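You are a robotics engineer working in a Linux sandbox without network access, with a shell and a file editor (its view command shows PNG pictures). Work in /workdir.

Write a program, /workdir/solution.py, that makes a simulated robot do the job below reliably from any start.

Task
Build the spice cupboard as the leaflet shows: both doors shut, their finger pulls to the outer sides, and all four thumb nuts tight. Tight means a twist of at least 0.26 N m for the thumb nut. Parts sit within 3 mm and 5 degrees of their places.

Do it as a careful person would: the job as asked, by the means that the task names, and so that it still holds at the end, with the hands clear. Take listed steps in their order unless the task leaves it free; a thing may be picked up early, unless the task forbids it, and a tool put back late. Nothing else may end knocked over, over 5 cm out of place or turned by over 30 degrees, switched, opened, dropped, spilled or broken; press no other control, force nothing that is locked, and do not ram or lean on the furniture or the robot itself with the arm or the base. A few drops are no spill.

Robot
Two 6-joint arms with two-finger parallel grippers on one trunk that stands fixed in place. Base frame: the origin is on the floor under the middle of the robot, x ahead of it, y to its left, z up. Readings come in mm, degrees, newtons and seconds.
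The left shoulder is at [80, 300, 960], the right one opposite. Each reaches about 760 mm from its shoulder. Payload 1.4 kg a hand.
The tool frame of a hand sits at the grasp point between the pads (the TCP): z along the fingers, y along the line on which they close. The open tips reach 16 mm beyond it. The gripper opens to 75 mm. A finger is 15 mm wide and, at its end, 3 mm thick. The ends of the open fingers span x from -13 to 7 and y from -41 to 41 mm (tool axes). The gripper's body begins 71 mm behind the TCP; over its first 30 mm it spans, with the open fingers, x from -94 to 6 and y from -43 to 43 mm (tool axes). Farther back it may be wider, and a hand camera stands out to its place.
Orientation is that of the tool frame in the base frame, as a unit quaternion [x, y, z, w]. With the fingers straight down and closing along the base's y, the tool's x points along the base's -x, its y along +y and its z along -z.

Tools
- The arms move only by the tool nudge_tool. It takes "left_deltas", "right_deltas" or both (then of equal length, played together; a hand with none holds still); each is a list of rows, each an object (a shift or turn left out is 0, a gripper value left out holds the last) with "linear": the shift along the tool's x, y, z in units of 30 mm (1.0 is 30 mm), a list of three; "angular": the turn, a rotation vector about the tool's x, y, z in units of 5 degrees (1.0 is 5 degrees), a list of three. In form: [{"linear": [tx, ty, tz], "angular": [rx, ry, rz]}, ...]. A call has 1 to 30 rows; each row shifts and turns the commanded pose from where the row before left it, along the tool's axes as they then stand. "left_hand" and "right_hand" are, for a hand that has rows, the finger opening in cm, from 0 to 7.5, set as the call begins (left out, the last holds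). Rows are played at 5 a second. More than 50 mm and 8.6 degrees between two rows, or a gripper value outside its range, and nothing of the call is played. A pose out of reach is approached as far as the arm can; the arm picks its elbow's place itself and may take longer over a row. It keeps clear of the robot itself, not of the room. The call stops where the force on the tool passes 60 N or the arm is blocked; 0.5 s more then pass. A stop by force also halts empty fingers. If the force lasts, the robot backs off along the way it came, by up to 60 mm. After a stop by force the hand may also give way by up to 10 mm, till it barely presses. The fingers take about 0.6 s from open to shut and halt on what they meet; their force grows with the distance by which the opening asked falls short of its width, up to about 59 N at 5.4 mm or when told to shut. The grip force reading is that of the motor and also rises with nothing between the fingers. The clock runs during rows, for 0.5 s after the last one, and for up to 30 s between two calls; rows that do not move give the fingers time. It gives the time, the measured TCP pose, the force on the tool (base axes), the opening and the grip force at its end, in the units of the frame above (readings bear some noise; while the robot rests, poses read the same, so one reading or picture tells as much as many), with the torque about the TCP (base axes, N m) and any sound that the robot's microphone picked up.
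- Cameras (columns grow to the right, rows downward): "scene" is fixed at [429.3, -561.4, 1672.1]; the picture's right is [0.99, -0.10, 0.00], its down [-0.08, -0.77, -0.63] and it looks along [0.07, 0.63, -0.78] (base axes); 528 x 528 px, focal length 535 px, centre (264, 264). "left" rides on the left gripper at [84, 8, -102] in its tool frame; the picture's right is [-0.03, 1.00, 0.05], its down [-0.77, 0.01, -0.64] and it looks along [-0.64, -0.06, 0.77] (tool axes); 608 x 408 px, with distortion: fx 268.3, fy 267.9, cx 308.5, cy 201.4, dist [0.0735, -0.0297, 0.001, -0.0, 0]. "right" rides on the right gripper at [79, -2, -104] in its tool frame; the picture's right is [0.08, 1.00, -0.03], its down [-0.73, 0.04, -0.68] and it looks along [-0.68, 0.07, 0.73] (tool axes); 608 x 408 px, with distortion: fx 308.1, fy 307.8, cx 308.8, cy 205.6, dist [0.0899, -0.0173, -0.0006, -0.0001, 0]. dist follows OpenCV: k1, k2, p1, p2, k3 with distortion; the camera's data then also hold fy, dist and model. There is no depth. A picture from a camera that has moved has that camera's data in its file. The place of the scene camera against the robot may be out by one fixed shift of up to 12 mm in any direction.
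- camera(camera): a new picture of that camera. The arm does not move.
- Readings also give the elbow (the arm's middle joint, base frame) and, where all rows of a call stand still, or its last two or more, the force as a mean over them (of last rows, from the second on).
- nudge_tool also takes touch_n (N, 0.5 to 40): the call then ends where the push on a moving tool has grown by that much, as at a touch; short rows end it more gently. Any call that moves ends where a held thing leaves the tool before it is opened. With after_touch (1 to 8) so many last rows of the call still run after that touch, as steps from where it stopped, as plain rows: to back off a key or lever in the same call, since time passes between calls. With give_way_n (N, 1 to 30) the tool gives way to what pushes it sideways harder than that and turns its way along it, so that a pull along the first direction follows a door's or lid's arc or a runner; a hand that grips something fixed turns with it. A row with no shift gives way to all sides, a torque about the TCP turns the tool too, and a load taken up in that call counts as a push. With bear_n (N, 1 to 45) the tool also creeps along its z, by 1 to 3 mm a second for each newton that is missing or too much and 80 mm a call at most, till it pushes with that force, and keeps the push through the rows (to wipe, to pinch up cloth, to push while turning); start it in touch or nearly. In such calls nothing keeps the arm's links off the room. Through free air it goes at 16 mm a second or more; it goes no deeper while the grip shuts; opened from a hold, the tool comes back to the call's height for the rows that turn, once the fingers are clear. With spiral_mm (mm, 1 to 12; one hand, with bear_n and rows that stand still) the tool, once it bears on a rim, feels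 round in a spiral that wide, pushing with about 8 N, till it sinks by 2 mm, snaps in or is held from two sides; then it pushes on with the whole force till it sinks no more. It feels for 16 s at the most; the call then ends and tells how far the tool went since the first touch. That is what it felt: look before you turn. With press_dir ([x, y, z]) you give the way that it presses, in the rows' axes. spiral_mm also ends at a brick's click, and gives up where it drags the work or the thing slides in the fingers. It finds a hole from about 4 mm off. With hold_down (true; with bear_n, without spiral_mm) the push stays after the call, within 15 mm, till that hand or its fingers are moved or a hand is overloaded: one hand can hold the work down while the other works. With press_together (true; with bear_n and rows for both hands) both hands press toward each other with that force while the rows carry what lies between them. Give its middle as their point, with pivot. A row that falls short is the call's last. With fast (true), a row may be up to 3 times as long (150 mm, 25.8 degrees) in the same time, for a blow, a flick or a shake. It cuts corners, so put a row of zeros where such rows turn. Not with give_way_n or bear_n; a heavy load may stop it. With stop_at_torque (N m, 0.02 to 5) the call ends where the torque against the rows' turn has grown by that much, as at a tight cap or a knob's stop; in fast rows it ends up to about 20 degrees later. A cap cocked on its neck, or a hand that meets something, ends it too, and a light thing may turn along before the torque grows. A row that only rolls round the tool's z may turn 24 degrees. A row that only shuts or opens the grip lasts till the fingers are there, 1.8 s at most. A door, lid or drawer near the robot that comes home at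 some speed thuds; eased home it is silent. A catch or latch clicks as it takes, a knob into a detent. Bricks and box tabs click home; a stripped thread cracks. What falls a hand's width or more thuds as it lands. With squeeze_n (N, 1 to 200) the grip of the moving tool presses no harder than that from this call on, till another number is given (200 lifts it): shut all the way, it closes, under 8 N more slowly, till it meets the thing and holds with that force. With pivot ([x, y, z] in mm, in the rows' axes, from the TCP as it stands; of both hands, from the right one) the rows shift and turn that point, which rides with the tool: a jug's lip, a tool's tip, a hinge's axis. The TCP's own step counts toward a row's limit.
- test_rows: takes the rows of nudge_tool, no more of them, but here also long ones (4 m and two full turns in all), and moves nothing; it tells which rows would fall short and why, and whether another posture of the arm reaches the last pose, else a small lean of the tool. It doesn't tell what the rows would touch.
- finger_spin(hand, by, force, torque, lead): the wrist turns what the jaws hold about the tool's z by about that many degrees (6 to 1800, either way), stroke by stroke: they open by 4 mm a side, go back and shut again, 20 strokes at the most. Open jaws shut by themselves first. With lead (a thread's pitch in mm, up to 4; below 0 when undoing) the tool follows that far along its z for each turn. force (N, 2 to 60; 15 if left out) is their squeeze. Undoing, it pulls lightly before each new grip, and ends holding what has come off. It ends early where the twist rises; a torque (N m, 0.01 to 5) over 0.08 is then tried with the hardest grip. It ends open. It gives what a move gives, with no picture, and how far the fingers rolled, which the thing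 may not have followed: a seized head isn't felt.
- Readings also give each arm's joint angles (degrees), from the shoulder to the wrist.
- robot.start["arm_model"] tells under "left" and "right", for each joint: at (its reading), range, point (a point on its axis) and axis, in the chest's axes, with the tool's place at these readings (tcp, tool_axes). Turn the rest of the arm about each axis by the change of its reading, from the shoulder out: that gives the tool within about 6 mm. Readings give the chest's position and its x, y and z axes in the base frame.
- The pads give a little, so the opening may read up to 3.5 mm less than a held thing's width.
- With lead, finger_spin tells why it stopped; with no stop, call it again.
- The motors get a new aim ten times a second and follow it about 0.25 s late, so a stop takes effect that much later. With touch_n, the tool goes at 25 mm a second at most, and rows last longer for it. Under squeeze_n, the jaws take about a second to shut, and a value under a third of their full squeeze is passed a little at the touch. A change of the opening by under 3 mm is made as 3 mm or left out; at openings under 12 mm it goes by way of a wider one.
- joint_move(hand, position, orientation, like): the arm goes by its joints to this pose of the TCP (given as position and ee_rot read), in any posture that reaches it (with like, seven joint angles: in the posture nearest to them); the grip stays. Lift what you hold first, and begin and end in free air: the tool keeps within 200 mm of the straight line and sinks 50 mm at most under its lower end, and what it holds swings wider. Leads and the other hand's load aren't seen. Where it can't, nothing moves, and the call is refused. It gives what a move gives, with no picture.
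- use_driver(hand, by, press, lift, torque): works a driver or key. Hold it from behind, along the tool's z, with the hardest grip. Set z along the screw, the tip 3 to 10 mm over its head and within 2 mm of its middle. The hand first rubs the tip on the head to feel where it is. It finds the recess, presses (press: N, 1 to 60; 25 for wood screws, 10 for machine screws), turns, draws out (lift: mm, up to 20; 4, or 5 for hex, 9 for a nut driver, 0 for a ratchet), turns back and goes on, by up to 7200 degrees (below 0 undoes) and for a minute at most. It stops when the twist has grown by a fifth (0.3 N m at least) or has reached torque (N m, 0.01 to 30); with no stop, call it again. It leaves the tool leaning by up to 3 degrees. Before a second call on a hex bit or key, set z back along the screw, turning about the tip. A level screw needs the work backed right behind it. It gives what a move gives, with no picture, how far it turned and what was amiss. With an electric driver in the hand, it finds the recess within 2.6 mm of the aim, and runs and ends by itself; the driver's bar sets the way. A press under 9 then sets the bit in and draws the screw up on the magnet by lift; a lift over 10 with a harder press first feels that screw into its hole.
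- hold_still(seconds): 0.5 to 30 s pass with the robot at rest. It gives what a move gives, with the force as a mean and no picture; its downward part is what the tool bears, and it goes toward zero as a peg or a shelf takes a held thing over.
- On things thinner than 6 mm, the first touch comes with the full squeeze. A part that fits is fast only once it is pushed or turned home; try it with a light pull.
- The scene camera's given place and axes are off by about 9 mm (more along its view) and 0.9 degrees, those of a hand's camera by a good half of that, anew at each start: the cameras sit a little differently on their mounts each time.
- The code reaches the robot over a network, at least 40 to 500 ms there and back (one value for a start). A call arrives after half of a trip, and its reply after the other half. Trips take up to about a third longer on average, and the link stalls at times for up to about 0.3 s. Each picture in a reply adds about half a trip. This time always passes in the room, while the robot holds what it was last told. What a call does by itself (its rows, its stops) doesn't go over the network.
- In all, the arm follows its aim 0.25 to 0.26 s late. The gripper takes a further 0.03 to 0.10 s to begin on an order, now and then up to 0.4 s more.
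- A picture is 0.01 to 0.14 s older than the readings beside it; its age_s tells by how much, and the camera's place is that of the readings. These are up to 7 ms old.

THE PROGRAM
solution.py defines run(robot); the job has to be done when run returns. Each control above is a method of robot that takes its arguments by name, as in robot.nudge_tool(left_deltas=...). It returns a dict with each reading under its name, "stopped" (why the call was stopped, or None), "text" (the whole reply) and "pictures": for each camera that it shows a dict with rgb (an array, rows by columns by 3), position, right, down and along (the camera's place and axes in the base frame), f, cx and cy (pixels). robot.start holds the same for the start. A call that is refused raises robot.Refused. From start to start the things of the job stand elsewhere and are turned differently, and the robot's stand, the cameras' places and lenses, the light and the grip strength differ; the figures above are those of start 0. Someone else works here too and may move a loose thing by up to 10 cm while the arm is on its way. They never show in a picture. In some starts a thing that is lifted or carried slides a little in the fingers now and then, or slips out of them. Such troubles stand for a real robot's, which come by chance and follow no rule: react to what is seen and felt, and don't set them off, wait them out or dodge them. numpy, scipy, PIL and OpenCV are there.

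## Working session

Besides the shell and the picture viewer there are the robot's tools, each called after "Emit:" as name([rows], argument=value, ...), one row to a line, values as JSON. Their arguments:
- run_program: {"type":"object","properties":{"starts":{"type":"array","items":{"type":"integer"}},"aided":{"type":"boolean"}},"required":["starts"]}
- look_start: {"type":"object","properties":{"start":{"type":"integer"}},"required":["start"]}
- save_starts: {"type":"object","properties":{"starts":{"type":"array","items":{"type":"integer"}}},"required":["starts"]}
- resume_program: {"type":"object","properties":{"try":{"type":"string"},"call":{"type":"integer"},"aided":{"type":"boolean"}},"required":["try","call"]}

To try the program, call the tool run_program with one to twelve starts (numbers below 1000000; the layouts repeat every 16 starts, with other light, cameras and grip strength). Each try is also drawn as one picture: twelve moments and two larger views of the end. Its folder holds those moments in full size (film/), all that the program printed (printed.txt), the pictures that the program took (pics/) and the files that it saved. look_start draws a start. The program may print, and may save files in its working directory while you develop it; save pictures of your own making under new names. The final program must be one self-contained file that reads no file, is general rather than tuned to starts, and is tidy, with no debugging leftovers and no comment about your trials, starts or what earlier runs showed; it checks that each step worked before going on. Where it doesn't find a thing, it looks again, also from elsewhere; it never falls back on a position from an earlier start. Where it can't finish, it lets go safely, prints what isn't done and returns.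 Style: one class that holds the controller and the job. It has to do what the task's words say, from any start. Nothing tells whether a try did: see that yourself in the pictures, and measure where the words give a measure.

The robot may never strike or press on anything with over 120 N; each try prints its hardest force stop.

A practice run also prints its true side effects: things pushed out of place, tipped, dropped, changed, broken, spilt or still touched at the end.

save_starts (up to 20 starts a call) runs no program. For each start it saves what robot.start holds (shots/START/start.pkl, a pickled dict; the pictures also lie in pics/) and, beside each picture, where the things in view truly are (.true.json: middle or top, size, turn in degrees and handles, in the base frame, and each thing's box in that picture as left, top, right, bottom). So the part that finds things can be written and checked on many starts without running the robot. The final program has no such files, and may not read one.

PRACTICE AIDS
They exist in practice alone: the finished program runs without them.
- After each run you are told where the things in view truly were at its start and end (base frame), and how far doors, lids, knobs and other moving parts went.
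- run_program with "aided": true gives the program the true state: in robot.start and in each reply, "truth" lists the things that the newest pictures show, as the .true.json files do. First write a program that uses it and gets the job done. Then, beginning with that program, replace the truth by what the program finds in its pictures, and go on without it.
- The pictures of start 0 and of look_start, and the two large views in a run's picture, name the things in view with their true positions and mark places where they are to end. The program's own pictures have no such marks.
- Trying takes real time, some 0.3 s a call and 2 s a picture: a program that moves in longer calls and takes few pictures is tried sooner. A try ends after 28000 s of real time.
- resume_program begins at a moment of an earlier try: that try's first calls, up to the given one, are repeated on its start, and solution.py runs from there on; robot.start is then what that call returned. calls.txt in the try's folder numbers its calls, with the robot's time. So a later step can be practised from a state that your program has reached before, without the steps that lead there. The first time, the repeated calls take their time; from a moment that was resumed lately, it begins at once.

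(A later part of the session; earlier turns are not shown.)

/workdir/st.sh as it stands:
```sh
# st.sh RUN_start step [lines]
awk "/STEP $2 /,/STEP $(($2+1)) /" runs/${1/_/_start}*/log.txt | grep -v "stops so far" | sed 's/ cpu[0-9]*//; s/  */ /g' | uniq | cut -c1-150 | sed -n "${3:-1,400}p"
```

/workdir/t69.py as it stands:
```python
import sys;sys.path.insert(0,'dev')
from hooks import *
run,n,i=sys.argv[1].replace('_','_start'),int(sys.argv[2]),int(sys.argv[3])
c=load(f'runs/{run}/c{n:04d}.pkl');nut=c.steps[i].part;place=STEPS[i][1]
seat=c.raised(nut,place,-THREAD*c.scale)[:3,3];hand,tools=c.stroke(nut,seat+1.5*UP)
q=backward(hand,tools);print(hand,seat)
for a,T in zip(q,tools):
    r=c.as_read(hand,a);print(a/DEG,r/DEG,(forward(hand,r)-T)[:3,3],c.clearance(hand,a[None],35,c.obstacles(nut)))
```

```bash
cd /workdir && cat src/07_holds.py | sed -n 1,91p; grep -n "nut" src/05_shapes.py src/00_head.py
```

```text
# ---------------------------------------------------------------- how parts are held and where they go

def spread(limit, step):
    return np.arange(-limit, limit + 1, step)


def hold(edge, depth, width, offsets=(0,), tilts=spread(60, 10), sides=(0, np.pi), past=0.0, lean=0, cost=0.0, fits=True):
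    """Pinches along x over an edge that runs along y, at several offsets along it and tilts in its plane.

    Where the part lies loose, the fingers may lean across the edge; it turns as they shut.
    """
    pinch = np.array([[0, 1, 0, 0], [1, 0, 0, 0], [0, 0, -1, 8.5 - past], [0, 0, 0, 1.0]])
    return [dict(foot=edge @ shift(0, offset, -depth), depth=depth, width=width, lean=lean, fits=fits,
                 rest=shift(0, 0, 7.5 * (np.cos(tilt) + abs(np.sin(tilt)))) @ turn(2, side) @ turn(0, tilt) @ pinch,
                 cost=cost + (offset / 80) ** 2 + 0.5 * tilt ** 2)
            for side in sides for offset in offsets for tilt in np.multiply(tilts, DEG)]


def plank_holds(half, depths, offsets):
    over = [hold(shift(0, 0, PLANK), depth, 10, offsets, sides=(0,), cost=k) for k, depth in enumerate(depths)]
    return (sum(over, []) + hold(shift(0, half, 31) @ turn(0, -np.pi / 2), 20, 10, (0,), FEW_TILTS, fits=False, cost=half / 60)
            + hold(shift(5, 0, 31) @ SIDEWAYS, 8.5, PLANK, offsets[2:-2], spread(45, 15), cost=0.7))


def board_holds(back, half):
    edges = both(lambda b: shift(0, half * b, 5) @ turn(2, b * np.pi / 2)) + [shift(back, y, 5) for y in (-60, 0, 60)]
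    return sum((hold(edge @ SIDEWAYS, 28, BOARD, tilts=FEW_TILTS, lean=36, fits=False, cost=1.0) for edge in edges), [])


FEW_TILTS = spread(60, 20)
HOLDS = {
    "post": sum((hold(shift(0, 0, POST), depth, 24, (0,), np.r_[-90:-20:10, 30:100:10], (0,), past=8.5) for depth in (26, 50, 80)), [])
    + hold(shift(0, 0, POST), 100, 24, (0,), (-90, 90), (0,), fits=False, cost=1.0),
    "long plank": plank_holds(112.5, (24,), spread(90, 30))
    + hold(shift(5, 0, 31) @ SIDEWAYS, 19, PLANK, (-40, -27, 27, 40), (16, 19), cost=1.0),
    "short plank": plank_holds(42.5, (16, 10), spread(36, 12)),
    "track": hold(shift(0, 0, 12), 9.5, 16.6, spread(90, 30), sides=(0,), lean=12)
    + hold(shift(0, 0, 12), 9.5, 16.6, spread(90, 45), spread(20, 10), (0,), lean=24, fits=False, cost=0.5),
    "shelf": hold(shift(-35, 0, 26), 13, 5, spread(81, 27), lean=18) + board_holds(55, 125),
    "door": hold(shift(0, 0, DOOR), 22, 4, spread(45, 15))
    + sum(both(lambda b: hold(shift(0, 58.75 * b, 65) @ turn(0, -b * np.pi / 2), 22, 4, (-35, 35), FEW_TILTS, fits=False)), []),
    "top": hold(shift(-64, 0, 26), 13, 5, spread(66, 22), lean=42) + board_holds(68, 138),
    "rail": hold(shift(12, 0, 28), 21, SHEET, spread(66, 22), lean=48)
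    + hold(shift(12, 0, 28), 15, SHEET, spread(66, 33), FEW_TILTS, lean=48, cost=1.0)
    + hold(shift(-13.5, 0, 1.5) @ inverse(SIDEWAYS), 18, SHEET, spread(90, 45), FEW_TILTS, fits=False, cost=0.5),
    "nut": hold(shift(0, 0, NUT), 9.5, 25, tilts=spread(80, 10), sides=(0,))
    + hold(shift(12.5, 0, NUT / 2) @ SIDEWAYS, 10, NUT, tilts=spread(30, 30), fits=False, cost=1.0),
}
POST_TOP = POST - SEAT
# A nut starts this far over its seat and sinks 1 mm a turn. The twist to be read (N m) allows for the joints' friction.
THREAD, TIGHT, TIGHT_ENOUGH = 6.0, 0.52, 0.44


def fitting(entry, points, slide=0.0, lean=0, lean_cost=10.0):
    """The height at which a part engages, the points that do, how far it may slide home and how far lean."""
    return Record(entry=entry, points=np.array(points, float), slide=slide, lean=lean, lean_cost=lean_cost)


FITS = {
    "post": fitting(ROD_TOP, [(0, 0, 0)], 70),
    "long plank": fitting(POST_TOP, both(lambda b: (0, 112 * b, 0)), POST_TOP, 6, 25),
    "short plank": fitting(POST_TOP, both(lambda b: (0, 42 * b, 0)), POST_TOP, 6, 25),
    "track": fitting(POST_TOP, both(lambda b: (0, 112 * b, 0)), 15, 30, 6),
    "shelf": fitting(POST_TOP, both(lambda b: (0, 120 * b, 0)), 0, 12, 25),
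    "door": fitting(12, both(lambda b: (0, 58 * b, 0))),
    "top": fitting(ROD_TOP, corners(lambda a, b: (ROD_X * a, ROD_Y * b, 0)), 20, 6, 35),
    "rail": fitting(ROD_TOP, both(lambda b: (-1.5, ROD_Y * b, 0)), 10, 24, 16),
    "nut": fitting(ROD_TOP, [(0, 0, 0)]),
}


def walls(z):
    return [("long plank", shift(ROD_X, 0, z))] + both(lambda b: ("short plank", shift(0, -ROD_Y * b, z) @ turn(2, np.pi / 2)))


STEPS = (corners(lambda a, b: ("post", shift(ROD_X * a, ROD_Y * b, -SEAT)))
         + walls(0) + [("track", shift(-ROD_X, 0, 0)), ("shelf", shift(0, 0, PLANK))] + walls(PLANK + BOARD)
         + both(lambda b: ("door", shift(3.2 * b - ROD_X, -54 * b, SHEET) @ turn(2, np.pi * (b > 0))))
         + [("top", shift(0, 0, POST_TOP)), ("rail", shift(ROD_X + 1.5, 0, POST_TOP + BOARD))]
         + corners(lambda a, b: ("nut", shift(ROD_X * a, ROD_Y * b, POST_TOP + BOARD + SHEET * (a > 0) + THREAD))))
SLIP = (5, 0.5, 5, 0.5, 12, 0.5)
# How far a part may have moved unnoticed (mm and degrees), and how much better a picture must then fit.
DOUBTS = {"held": [((0.8, 0.5, 0.8, 0.5, 1, 0.5), 1.5), ((4, 0.5, 4, 0.5, 4, 0.5), 4), ((9, 1.5, 9, 1.5, 8, 1.5), 7)],
          "placed": [((0.7, 0.7, 3, 1, 1, 4), 3), ((2, 2, 15, 3, 3, 8), 8)],
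          "loose": [((4, 4, 2, 1, 1, 3), 3)], "racked": [((2, 4, 1, 0.2, 0.3, 1.5), 3)]}
PASS_COST = 2.0
HANDY = 545.0
DOOR_AJAR = 10.0
SEAT_LIMITS = np.array([2.8, 2.3, 2.0])
src/05_shapes.py:135:    "nut": shape(cylinders=[(0, 0, 0, NUT, 12.5)], rings=[((0, 0, NUT), 3), ((0, 0, 0), 12.5)],
src/05_shapes.py:149:SYMMETRY = {"post": 4, "long plank": 2, "short plank": 2, "track": 2, "long rack": 2, "nut": 24}
src/05_shapes.py:220:           "nut": (shift(0, 0, (RACK_TOP, 0)), (1.5, 1.5, 0.7, 0.3, 0.3, 0)),
src/05_shapes.py:226:LIES = {"track": 1, "rail": 1, "plank rack": 1, "long rack": 1, "top": -1, "nut": -1, "post rack": -1}
```

```bash
cd /workdir && grep -n "NUT\b\|^NUT\|NUT," src/05_shapes.py | head -5; sed -n 130,140p src/05_shapes.py; sh st.sh 022_119 16 | head -70; cat t39.py
```

```text
110:BASE_TOP, SEAT, POST, PLANK, BOARD, SHEET, NUT, DOOR = 26.0, 3.5, 137.6, 62.0, 10.0, 3.0, 12.0, 130.35
135:    "nut": shape(cylinders=[(0, 0, 0, NUT, 12.5)], rings=[((0, 0, NUT), 3), ((0, 0, 0), 12.5)],
136:                 bulk=[box(12, 12, (0, NUT))], colour=("dark", (6, 7, NUT))),
                  colour=("pink", (0, 50, DOOR - 5))),
    "top": shape([box(68.4, 138.4, (0, BOARD)), box((-66.5, -61.6), 80, (BOARD, 25.8))],
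                 rings=corners(lambda a, b: ((ROD_X * a, ROD_Y * b, BOARD), 3.5)), colour=("blue", (-64, 70, 23))),
    "rail": shape([box(13.5, 134.4, (0, SHEET)), box((10.5, 13.5), 80.4, (SHEET, 28))],
                  rings=both(lambda b: ((-1.5, ROD_Y * b, SHEET), 3.5))),
    "nut": shape(cylinders=[(0, 0, 0, NUT, 12.5)], rings=[((0, 0, NUT), 3), ((0, 0, 0), 12.5)],
                 bulk=[box(12, 12, (0, NUT))], colour=("dark", (6, 7, NUT))),
    "plank rack": shape([box(35, 125, (0, RACK_TOP))]),
    "long rack": shape([box(42, 80, (0, RACK_TOP))]),
    "post rack": shape([box(60, 117.5, (0, RACK_TOP))]),
}
[781 2030s] STEP 16 nut
[781 2030s] PLAN nut left 1.4041781863586629 3 0.0
[783 2041s] look left nut 1.00/225 0.95/192 1.00/135
[786 2052s] settle [ 4.7 32.6 30.5] [-3.7 -2.5 -3.9] [-1.3 1.6 -3.1] -> 1.57
[787 2052s] look left nut 1.00/225 0.85/170 1.00/158
[788 2057s] settle [ 0.5 23.2 21.4] -> 0.59
[789 2057s] look left nut 1.00/225 0.92/91 0.81/180
[789 2057s] settle -> 0.33
[790 2059s] gripped 24.6 25.12968243315038 [-0.28 -0. 0.17 -0. 0. -0. ]
[791 2061s] WAY left 0.0015139719541687993 0.0 0.0 2.882309448770779
[793 2066s] look left 0.87/1720
[795 2070s] look right nut 0.96/202 0.85/732 1.00/56
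[795 2070s] watch [0.78 0.91 0.52] [0.37 0.36 0.17] moved [ 0.55 -0.43 -0.5 ]
[797 2078s] settle [-3.9 -0.4 28.3] [ 3.8 1.1 -4.3] -> 1.90
[797 2078s] settle -> 0.53
[798 2078s] look left 0.83/2110
[800 2081s] look right nut 1.00/202 0.91/1725 0.68/66
[800 2081s] watch [0.39 0.4 0.19] [0.36 0.32 0.13] moved [-0.01 -0.02 -0.11]
[800 2081s] settle -> 0.72
[800 2081s] REPORT hover nut [-0.52 0.37 12.52 0.3 0.53 0.1 ] F [0.2, 0.4, -0.4] open 24.6
[802 2086s] look right nut 1.00/202 0.86/1713 0.96/67
[802 2086s] REPORT ENTRY 0 2.4 nut [ 1.44 -4.1 6.03 -0.46 -1.12 -0.61] F [-0.1, 0.0, 0.6] open 24.6
[804 2092s] settle [ 0.9 -4.4 0.5] -> 0.99
[805 2092s] look left 0.71/2132
[806 2092s] look right nut 1.00/202 0.93/1723 0.82/65
[809 2103s] settle [-0.4 -0.6 1. ] [-0.1 -0.4 -1.5] [-0.5 -0.9 0. ] -> 0.87
[809 2103s] REPORT hover nut [-0.65 0.93 11.68 0.15 0.03 0.01] F [1.8, 0.4, -0.3] open 24.6
[811 2108s] look right nut 1.00/202 0.87/1680 0.97/68
[811 2108s] REPORT ENTRY 1 7.8 nut [-0.83 -0.17 0.67 0.05 -0.3 -0.18] F [1.7, -0.2, 0.7] open 24.6
[812 2112s] ASTRAY 0.6905955287880146
[812 2112s] HEIGHT 0.40329916495755247 0.0
[812 2112s] REPORT down nut [-0.69 -0.54 0.4 -0.07 -0.38 -0.14] F [0.3, 0.6, -0.2] open 24.6
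[816 2117s] look left nut 0.92/222 0.76/3755 0.82/128
[817 2117s] look right nut 0.98/202 0.92/1675 0.94/129
[817 2117s] REPORT SEAT True 0.24 nut [-0.24 0.58 0.79 0. -0.06 0.04] F [8.5, -1.1, 0.6] open 32.4
[817 2117s] MISFIT nut 0.3935052143653021
[817 2117s] CHECKPOINT nut on
[817 2117s] SCREW left 67.5 50.0
[820 2126s] look left nut 1.00/224 0.97/1657 0.76/151
[821 2130s] settle [-9.2 3.3 15.2] -> 1.30
[822 2130s] look left nut 1.00/224 0.91/1899 0.76/155
[824 2138s] settle [-9.8 -1.3 6.9] [-1. -1.4 0.5] -> 1.44
[827 2149s] settle [-15. -0.6 12.1] [ 0.4 1.1 -3.4] [-0.7 -1.3 1.5] -> 1.60
[829 2154s] STROKE 24.6 [0.06, 0.11, 0.1] [-9.3, 0.6, -0.8] [ 0.47 0.2 0.65 -0.54 0.57 -0.49]
[832 2161s] settle [-3.7 1.7 1.5] -> 2.94
[834 2166s] STROKE 24.6 [0.02, 0.18, 0.11] [7.1, 0.0, 1.4] [ 4.6 -0.02 0.51 -0.33 0.88 -0.84]
[837 2173s] settle [-14.9 7.2 -5.3] -> 17.18
[839 2178s] STROKE 23.8 [0.08, -0.09, 0.08] [-13.6, 4.2, -1.0] [ 4.97 4.85 -2.19 -1.11 -0.45 -2.16]
[842 2186s] settle [14.9 -3.2 7.9] -> 16.21
[845 2193s] TROUBLE a nut does not get tight
[845 2193s] SCREW left 67.5 50.0
[847 2195s] look left nut 1.00/223 0.96/1749 0.89/148
[850 2206s] settle [-10.4 -0.9 11.9] [ 0.6 -0.2 4.7] [-0.7 -0.1 -2.5] -> 0.71
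[851 2206s] look left nut 1.00/223 0.96/1864 0.76/156
[854 2217s] settle [-9.7 -1.5 9.4] [-0.4 0.6 -2.2] [-0. -0.8 2.4] -> 0.72
[856 2224s] settle [-14.8 -1.4 11.6] [-0.3 0.5 2.3] -> 0.64
[858 2228s] STROKE 25.0 [-0.09, 0.08, 0.02] [-4.7, 0.3, 0.0] [ 2.69 -0.53 1.69 -0.59 0.27 -0.44]
[861 2236s] settle [-14. 6.4 -4.7] -> 15.43
 ! 863 stopped in row 10 (left hand): the held thing left the tool; the commanded pose is now the measured one ['stopped in row 10 (left hand): the he
[863 2242s] STROKE 0.0 [-0.02, 0.04, 0.02] [-0.4, 0.4, -0.3] [ 3.07 13.52 -1.48 -8.38 -1.41 -5.42]
[866 2251s] settle [ 1.2 33.3 1.4] -> 32.28
[869 2258s] TROUBLE a nut does not get tight
[869 2258s] SCREW left 67.5 50.0
[871 2260s] look left nut 0.96/223 0.84/2155 0.53/142
[873 2267s] settle [-12.3 -2.9 -2.9] [ 1.5 -2. 8.3] -> 0.97
[874 2267s] look left nut 1.00/223 0.91/1905 0.43/155X
[875 2272s] settle [-10.4 -1.1 8. ] -> 1.06
[877 2279s] settle [-13.9 -2.5 13.4] [-0.7 1.4 -0.2] -> 0.86
[879 2283s] STROKE 25.4 [-0.07, 0.11, 0.1] [5.9, -2.2, -0.1] [ 1.38 0.62 0.3 -0.99 0.24 -0.41]
[882 2291s] settle [-14.2 4.5 -3.5] -> 2.23
"""t39.py RUN_start a b : arm states in snapshots"""
import sys;sys.path.insert(0,'dev')
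from replay import *
run=sys.argv[1].replace('_','_start');a,b=map(int,sys.argv[2:4])
for f in sorted(glob.glob(f'runs/{run}*/s0*.pkl')+glob.glob(f'runs/{run}*/s1*.pkl')):
    n=int(f[-8:-4])
    if a<=n<=b:
        d=raw(f);c=object.__new__(Dev);vars(c).update(d)
        for h in sys.argv[4:] or SIDE:
            A=c.arms[h];print(n,d['views'][-1].camera[0],h,'read',A.q/DEG,'cmd-read',(backward(h,A.command)-A.q)/DEG,'err',c.joint_error(h,A.q)/DEG,d['reply'][h+'_ft_force'],A.opening)
```

```bash
cd /workdir && python t39.py 022_119 817 868 left
```

```text
817 r left read [ -8.59  40.37  68.64  30.48 -33.15 -27.93] cmd-read [ 0.1  -0.48  0.33 -0.01  0.17  0.13] err [-0.86 -2.23  4.12 -3.98  1.9  -1.84] [8.5, -1.1, 0.6] 32.4
820 l left read [-25.46  41.53  63.82  31.16  23.47  25.06] cmd-read [-0.03  0.15 -0.13  0.05  0.03  0.13] err [-1.1  -1.88  3.59 -3.37  1.91 -1.79] [-6.1, 3.2, -2.1] 35.5
822 l left read [-25.36  44.96  61.49  30.51  23.7   25.34] cmd-read [-0.05 -0.03 -0.05  0.    0.    0.09] err [-1.02 -1.92  3.76 -3.53  1.92 -1.81] [1.8, -1.5, 0.1] 35.5
847 l left read [-25.93  42.09  63.37  31.47  23.7   25.55] cmd-read [-0.03  0.09 -0.08  0.03  0.01  0.13] err [-1.09 -1.87  3.61 -3.34  1.93 -1.79] [-6.5, 4.6, -2.7] 35.1
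851 l left read [-25.16  44.89  60.99  30.98  23.19  24.83] cmd-read [-0.02  0.05  0.03 -0.05  0.06  0.15] err [-1.11 -1.95  3.81 -3.53  1.87 -1.82] [0.9, 0.0, 0.3] 35.1
```

```bash
cd /workdir && python t69.py 022_119 817 16; sh st.sh 022_119 16 | sed -n 70,130p; python sv.py raw 022_119 851 871 874 ; grep -n "^JOINT\|^SHAKE\|^UPRIGHT" -A1 src/00_head.py
```

```text
left [640.49  93.96 900.96]
[-24.8   49.26  58.72  26.81  24.16  22.11] [-23.73  51.44  54.23  30.78  22.29  24.04] [ 4.12  3.58 -2.66] [1.65]
[-23.46  46.81  63.58  22.06  17.75  15.58] [-22.4   48.83  59.46  25.85  15.87  17.54] [ 3.82  3.32 -2.72] [2.55]
[-22.    45.26  66.64  19.01  11.06   9.44] [-20.96  47.22  62.68  22.73   9.17  11.42] [ 3.48  3.12 -2.68] [2.56]
[-20.48  44.48  68.19  17.46   4.2    3.53] [-19.46  46.44  64.26  21.18   2.26   5.51] [ 3.06  2.87 -2.55] [2.57]
[-18.93  44.41  68.33  17.31  -2.73  -2.3 ] [-17.94  46.41  64.33  21.09  -4.72  -0.32] [ 2.58  2.63 -2.32] [2.58]
[-17.4   45.04  67.09  18.56  -9.62  -8.18] [-16.43  47.14  62.9   22.46 -11.62  -6.21] [ 2.11  2.56 -1.98] [2.58]
[-15.93  46.42  64.36  21.28 -16.36 -14.26] [-14.99  48.69  59.85  25.39 -18.35 -12.31] [ 1.68  2.6  -1.55] [2.59]
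[-14.56  48.66  59.92  25.65 -22.84 -20.69] [-13.65  51.22  54.81  30.11 -24.81 -18.77] [ 1.29  2.68 -1.  ] [2.58]
[-13.32  52.02  53.21  32.03 -28.94 -27.65] [-12.44  55.19  46.87  37.19 -30.9  -25.76] [ 1.07  2.76 -0.31] [2.57]
[-12.25  57.24  42.77  41.28 -34.54 -35.29] [-11.44  61.12  34.57  47.44 -36.41 -33.39] [-0.12  2.78  2.08] [2.57]
[882 2291s] settle [-14.2 4.5 -3.5] -> 2.23
[884 2296s] STROKE 25.0 [-0.12, 0.03, 0.05] [0.8, 0.7, 0.3] [ 0.62 -1.14 0.69 -0.91 -0.39 -0.56]
[887 2303s] settle [-2.4 3.4 -3.8] -> 1.74
[889 2308s] STROKE 24.6 [0.05, -0.04, 0.08] [-7.8, 0.6, -1.2] [ 4.42 -0.41 2.98 -0.57 0.34 -0.74]
[892 2315s] settle [-13.3 7.1 -4.5] -> 0.78
[894 2320s] STROKE 25.0 [-0.03, 0.1, 0.07] [-6.7, 1.6, 1.2] [ 2.49 1.13 1.28 -0.71 -0.25 -0.34]
[897 2328s] settle [-14.6 6.6 -5.3] -> 16.24
 ! 899 stopped in row 10 (left hand): the held thing left the tool; the commanded pose is now the measured one ['stopped in row 10 (left hand): the he
[899 2333s] STROKE 0.0 [0.01, 0.09, 0.04] [-0.3, 0.0, 0.2] [14.87 6.34 -9.71 -7.64 1.19 -8.72]
[902 2342s] settle [ 5.7 34. 0.2] -> 33.35
[905 2348s] TROUBLE a nut does not get tight
[905 2348s] SCREW left 67.5 50.0
[907 2350s] look left nut 1.00/223 0.71/2464 0.41/140X
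[909 2358s] settle [-14.3 2.3 -8.2] [ 1.6 -1. 10.5] -> 0.86
[910 2358s] look left nut 1.00/223 0.93/1874 0.33/155X
[913 2369s] settle [-9.6 -0.7 7.2] [ 0.8 -0.9 3. ] [-1.2 1. -1.2] -> 0.55
[916 2379s] settle [-14.6 -1.8 11.4] [-0.9 0.8 -1.6] [-0.1 -0.7 1.3] -> 1.02
[918 2384s] STROKE 25.0 [-0.07, 0.08, 0.11] [-6.5, 1.3, 0.2] [ 3.97 -1. 2.3 -0.51 0.73 -0.57]
[921 2392s] settle [-13.8 6.7 -3.6] -> 15.38
[923 2396s] STROKE 24.6 [0.03, -0.03, 0.02] [-9.8, 3.9, 1.6] [ 4.1 2.92 -0.96 -0.91 -0.4 -2.38]
[926 2404s] settle [13.7 -2.6 5.7] -> 13.43
[928 2409s] STROKE 24.6 [0.01, 0.17, 0.1] [13.1, -3.0, 1.0] [-8.19 1.16 7.45 -0.45 -1.54 1.22]
[931 2416s] settle [0.9 0.9 6.3] -> 1.74
[933 2420s] STROKE 25.0 [-0.06, 0.09, 0.14] [-2.7, 0.0, 0.3] [ 3.17 -0.91 2.07 -0.2 0.63 -0.8 ]
[935 2425s] settle -> 3.31
[937 2430s] STROKE 25.4 [-0.11, 0.09, 0.1] [-7.4, 1.2, -2.1] [ 4.54 -1.22 2.17 -0.22 0.72 -0.87]
[939 2434s] settle -> 2.27
[941 2438s] STROKE 25.0 [0.05, 0.16, 0.11] [8.4, -0.4, 3.3] [ 0.66 -0.67 -0.65 -0.44 0.29 -0.26]
[944 2446s] settle [-14.4 5.1 -4.6] -> 14.94
[946 2450s] STROKE 24.6 [0.06, -0.01, 0.08] [-8.5, 3.0, 0.7] [-0.35 0.03 -0.84 -0.29 -1.01 -1.32]
[949 2458s] settle [13.8 -0. 7.3] -> 13.75
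[952 2465s] TROUBLE a nut does not get tight
[952 2465s] SCREW left 67.5 50.0
[954 2467s] look left nut 1.00/223 0.93/1755 * 0.84/150
[956 2474s] settle [-9.9 -0.3 12.2] [-0.6 -2.5 3.6] -> 0.78
[957 2474s] look left nut 1.00/223 0.91/1879 0.80/156
[958 2479s] settle [-9.7 -2. 7.4] -> 1.13
[959 2482s] settle [-15. -2. 10.6] -> 0.63
[961 2487s] STROKE 25.0 [0.02, 0.01, 0.14] [-9.0, 2.2, -0.8] [-1.44 0.81 -0.54 -0.54 0.65 -0.21]
[964 2494s] settle [-1.9 3.9 1.9] -> 2.28
[966 2499s] STROKE 25.0 [0.02, 0.04, 0.09] [-10.7, 0.6, 0.5] [ 4.11 0.77 1.12 -0.55 0.98 -0.64]
[969 2507s] settle [-15. 6.4 -5.7] -> 16.26
 ! 971 stopped in row 10 (left hand): the held thing left the tool; the commanded pose is now the measured one ['stopped in row 10 (left hand): the he
[971 2512s] STROKE 0.0 [0.04, 0.02, 0.04] [3.8, -0.7, 0.2] [ 0.26 12.96 -1.42 -5.42 -1.85 -2.77]
[974 2520s] settle [ 3.4 31.2 4.2] -> 29.71
[977 2528s] TROUBLE a nut does not get tight
Traceback (most recent call last):
 File "solution.py", line 2262, in harness
 try:job(c)
 ~~~^^^
 File "solution.py", line 2268, in job
 s=c.steps[c.i];kind,place=s.kind,s.place;c.say('STEP',c.i,kind);c.carry_out(s);c.i+=1
 ~~~~~~~~~~~^^^
 File "solution.py", line 2166, in carry_out
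 self.persist(self.screw, step.part, step.place)
 ~~~~~~~~~~~~^^^^^^^^^^^^^^^^^^^^^^^^^^^^^^^^^^^
 File "solution.py", line 2151, in persist
 return action(*arguments)
 File "solution.py", line 2137, in screw
 raise RuntimeError("a nut does not get tight")
RuntimeError: a nut does not get tight
86:JOINT_LOW = np.array([-100, -65, 29, -84, -76, -114]) * DEG
87:JOINT_HIGH = np.array([100, 110, 160, 85, 76, 114]) * DEG
88:JOINT_SPARE = np.array([5, 5, 9, 4, 8, 5]) * DEG
89:SHAKE = np.outer(np.linspace(1, 0, 12) * (-1) ** np.arange(12), [0.35, 0.5, -0.5, 0.4, 0.4, 0.4]) * DEG
90-LEVERS = np.array([500, 450, 350, 260, 200, 130])
91:UPRIGHT = np.array([0, 0, 80, 70, 0, 0]) * DEG
92-FINGERS_DOWN = np.diag([-1.0, 1.0, -1.0, 1.0])
93:JOINT_AXES = (2, 1, 1, 1, 0, 2)
94-# How far the joints lie from their readings. The trim moves the tool as a shifted and turned shoulder would.
```

View /workdir/v/a.png

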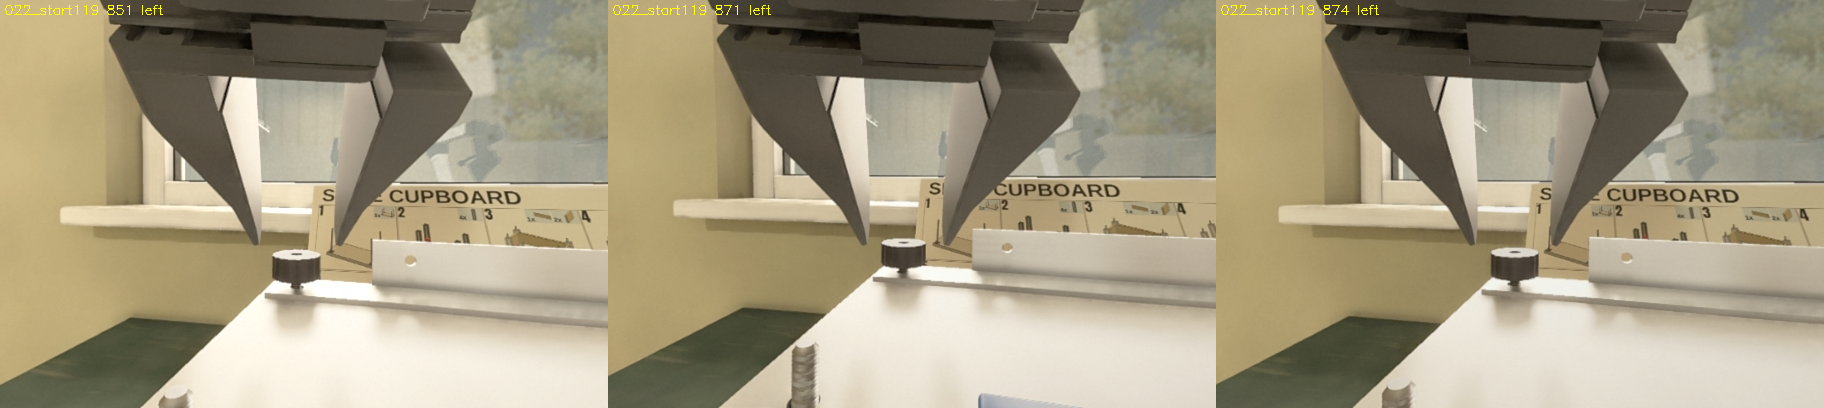

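```bash
cd /workdir && python t69.py 022_114 876 17; sh st.sh 022_114 17 | sed -n '/SCREW/,$p' | cut -c1-125 | head -75
```

```text
right [597.62 -15.6  909.05]
[19.67 61.6  31.8  52.46 39.05 42.91] [19.41 65.52 23.48 58.2  39.82 42.73] [-0.96 -1.02  1.51] [2.69]
[20.59 53.56 47.89 39.4  34.01 34.49] [20.19 56.44 42.98 43.06 34.94 34.29] [ 1.6  -1.17 -4.21] [2.69]
[21.7  48.98 56.96 30.97 28.34 26.91] [21.28 51.29 53.25 33.97 29.26 26.68] [ 1.81 -1.23 -4.73] [2.68]
[22.97 45.9  63.03 25.03 22.18 20.01] [22.52 47.99 59.8  27.74 23.09 19.76] [ 2.08 -1.28 -5.13] [2.68]
[24.37 43.84 67.08 20.97 15.66 13.6 ] [23.9  45.8  64.11 23.52 16.57 13.34] [ 2.33 -1.35 -5.44] [2.69]
[25.87 42.58 69.53 18.47  8.88  7.53] [25.37 44.46 66.71 20.94  9.79  7.26] [ 2.55 -1.45 -5.65] [2.7]
[27.43 42.04 70.58 17.41  1.97  1.65] [26.91 43.88 67.83 19.84  2.84  1.38] [ 2.79 -1.67 -5.78] [2.71]
[29.01 42.19 70.29 17.7  -4.98 -4.19] [28.46 44.   67.55 20.15 -4.16 -4.47] [ 3.  -2.  -5.8] [2.73]
[ 30.55  43.03  68.65  19.37 -11.85 -10.14] [ 29.98  44.84  65.86  21.87 -11.05 -10.4 ] [ 3.11 -2.26 -5.73] [2.74]
[ 32.01  44.63  65.53  22.53 -18.53 -16.33] [ 31.42  46.47  62.63  25.11 -17.74 -16.58] [ 3.15 -2.49 -5.58] [2.76]
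[ 33.36  47.1   60.68  27.36 -24.91 -22.94] [ 32.75  49.03  57.53  30.09 -24.12 -23.16] [ 3.13 -2.76 -5.34] [2.77]
[ 34.56  50.73  53.49  34.27 -30.88 -30.11] [ 33.94  52.88  49.83  37.29 -30.1  -30.29] [ 3.08 -3.04 -5.01] [2.78]
[ 35.59  56.35  42.34  44.21 -36.29 -38.03] [ 34.97  59.29  37.    48.1  -35.53 -38.15] [ 3.1  -3.26 -4.52] [2.77]
[876 2126s] SCREW right 90.0 50.0
[879 2133s] look right nut 0.84/241 0.76/2377 0.80/162
[882 2144s] settle [ -3.6 -10.2 15.8] [-1.3 -0.9 -6.3] [ 0.3 -0.4 -3.2] -> 1.20
[883 2144s] look right nut 0.82/241 0.70/2758 0.67/166
[886 2155s] settle [ -1.7 -11.4 9.6] [-1. 1.6 2.2] [ 0.4 -0.4 -3.1] -> 1.10
[889 2165s] settle [ -3.5 -13. 12.8] [-0.3 -0.5 -3.3] [ 1. -0.1 3.3] -> 1.12
[891 2170s] STROKE 24.1 [-0.08, 0.1, 0.09] [-2.1, -2.8, 1.2] [ 1.27 -0.27 1.75 -0.67 -0.03 -0.56]
[894 2178s] settle [-2.4 4. 7.9] -> 0.49
[896 2183s] STROKE 24.1 [-0.04, -0.02, 0.11] [-9.4, -8.1, 0.1] [-0.07 0.08 -0.34 -0.48 0.29 -0.57]
[899 2191s] settle [-0.9 3.3 9.8] -> 0.88
[901 2196s] STROKE 24.1 [-0.07, 0.06, 0.1] [-8.2, -7.0, -0.9] [ 1.2 0.23 0.49 -0.4 0.26 -0.54]
[904 2204s] settle [ 2.7 4.6 10. ] -> 1.13
[906 2209s] STROKE 23.9 [-0.13, 0.12, 0.11] [7.1, 5.6, 2.6] [-0.8 0.22 -0.82 -0.46 0.04 -0.4 ]
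[909 2217s] settle [1.6 3.2 8.3] -> 1.49
[911 2222s] STROKE 23.9 [0.04, -0.03, 0.11] [-8.0, -7.7, -0.9] [ 3. 0.18 1.83 -0.73 0.39 -0.7 ]
[914 2230s] settle [1.7 2.5 9.4] -> 3.87
[916 2236s] STROKE 23.8 [-0.28, 0.06, 0.0] [4.1, 3.2, 1.0] [-2.96 -1.21 1.57 -0.4 -0.27 -0.06]
[919 2244s] settle [-2.2 3.3 3.6] -> 2.53
[921 2248s] STROKE 23.9 [-0.04, 0.05, 0.14] [-7.0, -6.5, 0.5] [ 2.7 -0.21 2.47 -0.49 0.58 -0.56]
[924 2257s] settle [-0.1 2. 7.9] -> 1.56
[926 2262s] STROKE 23.9 [0.12, 0.13, 0.16] [-8.2, -7.6, 0.0] [ 3.69 0.18 1.62 -0.69 0.8 -0.79]
[929 2270s] settle [-0.5 3.3 9.7] -> 3.83
[931 2275s] STROKE 23.8 [-0.21, 0.07, 0.1] [8.1, 4.7, 0.2] [ 1.32 0.27 2.25 -0.52 -0.07 -0.04]
[934 2283s] settle [-2.2 3.3 9.5] -> 0.71
[936 2288s] STROKE 23.8 [-0.08, -0.19, 0.11] [-7.5, -5.1, -0.4] [ 1.89 -0.24 2.16 -0.18 0.34 -0.1 ]
[939 2296s] settle [-3.1 2.9 8.3] -> 1.97
[941 2301s] STROKE 23.6 [-0.1, -0.11, 0.06] [-5.9, -6.2, -0.3] [-0.14 -0.95 0.98 -0.36 -0.1 -0.48]
[944 2309s] settle [1. 3. 6.9] -> 0.52
[946 2313s] STROKE 23.6 [-0.14, 0.11, 0.07] [-2.0, -3.6, -0.3] [-2.49 -0.01 -0.78 -0.71 -0.34 -0.38]
[949 2321s] settle [0.6 2.4 9.4] -> 1.90
[951 2326s] STROKE 23.9 [-0.06, 0.2, 0.1] [4.0, 3.0, -0.7] [ 0.84 -0.05 0.06 -0.77 0.34 -0.34]
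[954 2334s] settle [-2. 2.2 9.4] -> 3.77
[956 2339s] STROKE 23.8 [-0.1, 0.17, 0.13] [7.1, 4.3, 2.1] [-1.95 0.24 0.2 -0.49 -0.11 0.14]
[959 2347s] settle [-3.5 1.8 1.9] -> 1.79
[961 2352s] STROKE 23.8 [-0.07, 0.02, 0.15] [-5.7, -6.1, 0.2] [ 2.04 -0.89 3.66 -0.46 0.43 -0.53]
[964 2360s] settle [-4.4 2.4 7.5] -> 3.03
[966 2365s] STROKE 23.8 [0.0, 0.01, 0.09] [-9.9, -6.7, -0.6] [ 0.4 -1.22 1.17 -0.33 0.23 -0.19]
[969 2373s] settle [-2. 3.5 10.1] -> 3.35
[971 2378s] STROKE 23.8 [-0.11, 0.17, 0.13] [5.7, 3.8, 0.5] [ 0.7 0.32 0.59 -0.75 0.09 -0.23]
[974 2386s] settle [-2.9 3.5 5.6] -> 3.24
[976 2391s] STROKE 23.8 [-0.1, -0.03, 0.09] [-5.2, -4.8, -0.7] [ 1.57 -0.18 2.42 -0.52 0.71 -0.21]
[979 2398s] settle [-2.7 2.8 7.2] -> 2.01
[981 2403s] STROKE 23.9 [0.0, 0.08, 0.13] [-7.0, -6.4, -0.1] [ 1.9 -0.45 1.31 -0.6 0.68 -0.38]
[984 2411s] settle [-2.5 3. 8.9] -> 3.87
[986 2416s] STROKE 23.9 [-0.06, 0.16, 0.01] [9.2, 6.5, 1.6] [-1.71 -0.72 0.82 -0.36 0.49 0.21]
[989 2424s] settle [-0.3 2.6 12.3] -> 5.23
[992 2432s] TROUBLE a nut does not get tight
[992 2432s] SCREW right 90.0 50.0
[994 2433s] look right nut 0.78/241 0.72/2407 0.37/159X
[996 2441s] settle [ 0.2 -13.4 15.7] [-3.5 1.4 -4.6] -> 1.35
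[997 2441s] look right nut 0.79/241 0.66/2819 * 0.85/162
[1000 2451s] settle [-1.2 -9.2 7.5] [ 2.1 -0.3 2.5] [-2.7 0.3 1. ] -> 1.57
[1003 2462s] settle [ -4.1 -13.7 9.7] [-2.3 0.2 -3.1] [ 2.5 -0.2 0.2] -> 1.40
[1005 2466s] STROKE 23.9 [-0.02, 0.01, 0.29] [-7.6, -6.8, 0.3] [-2.07 0.18 0.24 -0.9 0.23 -0.54]
[1008 2474s] settle [1.4 1.9 8.7] -> 1.13
 ! 1010 stopped in row 13 (right hand): the held thing left the tool; the commanded pose is now the measured one ['stopped in
[1010 2480s] STROKE 0.0 [-0.03, 0.02, -0.04] [1.3, 1.3, 1.1] [-9.71 2.07 -1.94 -2.89 -1.25 -0.82]
[1013 2488s] settle [-2. 3.4 7.5] -> 3.74
[1015 2493s] STROKE 23.9 [-0.01, 0.16, 0.21] [6.4, 4.2, 0.0] [ 3.79 0.04 -1.94 -1.02 1.14 -1.14]
[1018 2500s] settle [-1. 3.9 11.1] -> 2.76
[1020 2505s] STROKE 23.9 [-0.02, -0.02, 0.2] [-6.8, -6.7, 0.3] [-1.1 -1.03 0.26 -0.52 0.38 -0.44]
[1023 2513s] settle [-3.7 5.5 10.9] -> 1.48
[1025 2518s] STROKE 23.9 [-0.01, 0.0, 0.12] [-7.5, -6.7, 0.4] [ 2.68 -0.54 -1.93 -0.54 0.97 -1.13]
[1028 2526s] settle [-0.4 3.6 13.6] -> 4.07
 ! 1030 stopped in row 13 (right hand): the held thing left the tool; the commanded pose is now the measured one ['stopped in
[1030 2532s] STROKE 0.0 [0.03, -0.04, 0.02] [-0.2, 0.0, 0.0] [-10.92 0.71 -0.35 -1.38 -1.62 0.69]
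[1033 2540s] settle [-1. 2.1 6.2] -> 2.57
[1035 2545s] STROKE 24.1 [-0.01, 0.01, 0.18] [-6.2, -5.8, 0.4] [ 3.34 -0.38 1.31 -0.5 1.34 -1.21]
[1038 2553s] settle [-3.9 4.6 9.9] -> 2.51
[1040 2558s] STROKE 24.1 [0.05, 0.01, 0.19] [-4.6, -5.0, -0.3] [ 0.58 -0.06 0.95 -0.94 0.37 -0.78]
[1043 2566s] settle [2.3 2.6 9.5] -> 1.99
[1045 2571s] STROKE 24.1 [0.02, -0.03, 0.17] [-8.1, -6.0, 0.0] [ 0.31 0.13 -0.16 -0.71 0.34 -0.7 ]
[1048 2579s] settle [-2.8 4.6 9.8] -> 1.78
[1050 2584s] STROKE 24.1 [0.03, -0.11, 0.07] [-8.4, -7.2, 0.4] [ 0.5 -0.46 2.61 -0.6 -0.04 -0.59]
[1053 2591s] settle [-3.1 4.3 7.4] -> 2.14
```

```bash
cd /workdir && cat t24.py t67.py par.sh dev/ed.py; grep -n "Record(kind" src/*.py; grep -n "def strain" -A11 src/40_plan.py
```

```text
"""planner feasibility over all layouts"""
import sys;sys.path.insert(0,'dev')
from hooks import *
TR=pickle.load(open('v/truths.pkl','rb'))
def world(n):
    c=load(f'v/w{n}.pkl');c.holds={};c.views=c.views[-1:]
    c.bodies=[b for b in c.bodies if b.kind!='track']
    for t in TR[n]:
        if t['name']=='double track' and not any(b.kind=='track' for b in c.bodies):c.bodies.append(c.new_body('track',shift(*t['centre'][:2],0)@turn(2,(t['yaw']+90)*DEG),[1]*6))
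    nuts=[b for b in c.bodies if b.kind=='nut']
    for i in range(4-len(nuts)):c.bodies.append(c.new_body('nut',nuts[0].pose,[1]*6))
    return c
def chain(c,p,place,on):
    hand,k,g=p.hand,p.k,c.grasps(p.part);s=hand[0]+('%+.0f'%(p.lean/DEG) if p.lean else '');tw=c.twins(p.part)
    for _ in range(6):
        cost,lean,end=c.placings(hand,p.part,place,tw@g.tools[k],np.full(len(tw),g.width[k]));j=cost.argmin()
        if g.fits[k] and cost[j]+g.cost[k]<on[hand][k]+.01:return s+'='*int(g.width[k]>50)+(' L%.0f'%(lean[j]/DEG) if lean[j] else '')+(' d%.0f'%end[j] if end[j] else '')
        P=g.pairs;k=np.where((P if hand=='left' else P.T)[k],on[OTHER[hand]],np.inf).argmin();hand=OTHER[hand];s+=hand[0]
if __name__=='__main__':
  only=[a for a in sys.argv[1:] if not a.isdigit()]
  for n in [int(a) for a in sys.argv[1:] if a.isdigit()]:
    c=world(n);out=[];t=time.time()
    for kind,place in STEPS:
        parts=[b for b in c.bodies if b.kind==kind and not b.placed];part=max(parts,key=lambda b:c.middle(b)[0])
        if not only or kind[:3] in only:
            on=c.prospects(part,place);p=c.best_pick(parts,on);part=p.part
            if p.cost<np.inf:out.append('%s:%s'%(kind[:3],chain(c,p,place,on)))
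            else:
                g=c.grasps(part);out.append(kind[:3].upper()+':X('+''.join(h[0] for h in SIDE if any(np.isfinite(c.picks(h,b,g.cost>=0)[0]).any() for b in parts))+'>'+''.join(h[0] for h in SIDE if np.isfinite(c.placings(h,p.part,place,g.tools[g.fits],g.width[g.fits])[0]).any())+')')
        part.placed=True;c.attach(part,c.base,c.sized(place),[.1]*6)
    print(n,'%.0fs'%(time.time()-t),'|'.join(out),flush=True)
"""retreat clearances for the planned final grasps"""
import sys;sys.path.insert(0,'dev')
from fake import *
from t24 import world
for n in map(int,sys.argv[1:]):
    c=faked(world(n));out=[]
    c.other_arm=lambda h:[]
    for i,(kind,place) in enumerate(STEPS):
        parts=[b for b in c.bodies if b.kind==kind and not b.placed];on=c.prospects(parts[0],place);p=c.best_pick(parts,on);part=p.part
        hand,k,g=p.hand,p.k,c.grasps(part);tw=c.twins(part)
        if p.cost==np.inf:hand='left';k=on[hand].argmin()
        for _ in range(6):
            cost,lean,end=c.placings(hand,part,place,tw@g.tools[k],np.full(len(tw),g.width[k]));j=cost.argmin()
            if g.fits[k] and cost[j]+g.cost[k]<on[hand][k]+.01:break
            P=g.pairs;k=np.where((P if hand=='left' else P.T)[k],on[OTHER[hand]],np.inf).argmin();hand=OTHER[hand]
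        c.drive(hand,c.within_reach(hand,c.raised(part,place,end[j],lean[j])@tw[j]@g.tools[k]));c.attach(part,c.base,inverse(c.where(c.base))@c.raised(part,place,end[j],lean[j]),[1]*6);log=[];c.say=lambda *a:log.append(a)
        t=time.process_time();c.let_go(hand,part,g.width[k]+7);c.seat(part,place);w=log[-1][2].split();t=time.process_time()
        r=c.route(hand,UPRIGHT+[.5*SIDE[hand],0,0,0,0,0],g.width[k]+7);t=time.process_time()-t
        if float(w[5])<0 or w[1]!='0' or r is None or t>3 or int(w[8].split("/")[1])<40:out.append('\n   %d%s %s %s'%(i,kind[:3],' '.join(w[:11]),'NO ROUTE' if r is None else '%.0fs'%t))
    print(n,*out,flush=True)
s=$1;shift
(python $s "$@" 0 1 2 3 4 5 6 7 > v/o1 2>&1 &  python $s "$@" 8 9 10 11 12 13 14 15 > v/o2 2>&1; wait); cat v/o1 v/o2
import glob
def sub(a,b,count=1):
    hits=[(p,open(p).read()) for p in sorted(glob.glob('/workdir/src/*.py'))]
    n=sum(s.count(a) for p,s in hits)
    assert n==count,(n,a)
    for p,s in hits:
        if a in s:open(p,'w').write(s.replace(a,b))
def put(name,text):
    """replace a method (text may be empty)"""
    import re
    for p in sorted(glob.glob('/workdir/src/*.py')):
        s=open(p).read();m=re.search(r'(    @\w+\n)?    def %s\(.*?(?=\n    def |\n    @|\n    # ---|\n\ndef |\Z)'%name,s,re.S)
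        if m:
            open(p,'w').write(s[:m.start()]+(text.strip('\n')+'\n'+s[m.end():] if text else s[m.end()+1:]));return
    raise KeyError(name)
src/10_state.py:15:        self.steps = [Record(kind=kind, place=place, part=None, done=False) for kind, place in STEPS]
22:    def strain(self, hand, tools, openings, obstacles, slack=0.0):
23-        """A cost for each row of tool poses that grows near joint limits and obstacles; infinite beyond."""
24-        q, room = self.reach(hand, tools)
25-        room = room.min(1) + slack * DEG
26-        gap = np.where(room > 0, 5.0, -1.0)
27-        for k, opening in itertools.product(range(tools.shape[1]), np.unique(openings)):
28-            rows = np.flatnonzero((gap > 0) & (openings == opening))
29-            gap[rows] = np.minimum(gap[rows], slack + self.clearance(hand, q[rows, k], opening, obstacles, most=5.0))
30-        return np.where(gap > 0, (1 - room / (12 * DEG)).clip(0) + 0.8 * (1 - gap / 5) + 0.5 * q[:, 0, 0] ** 4, np.inf)
31-
32-    @staticmethod
33-    def leans(limit):
```

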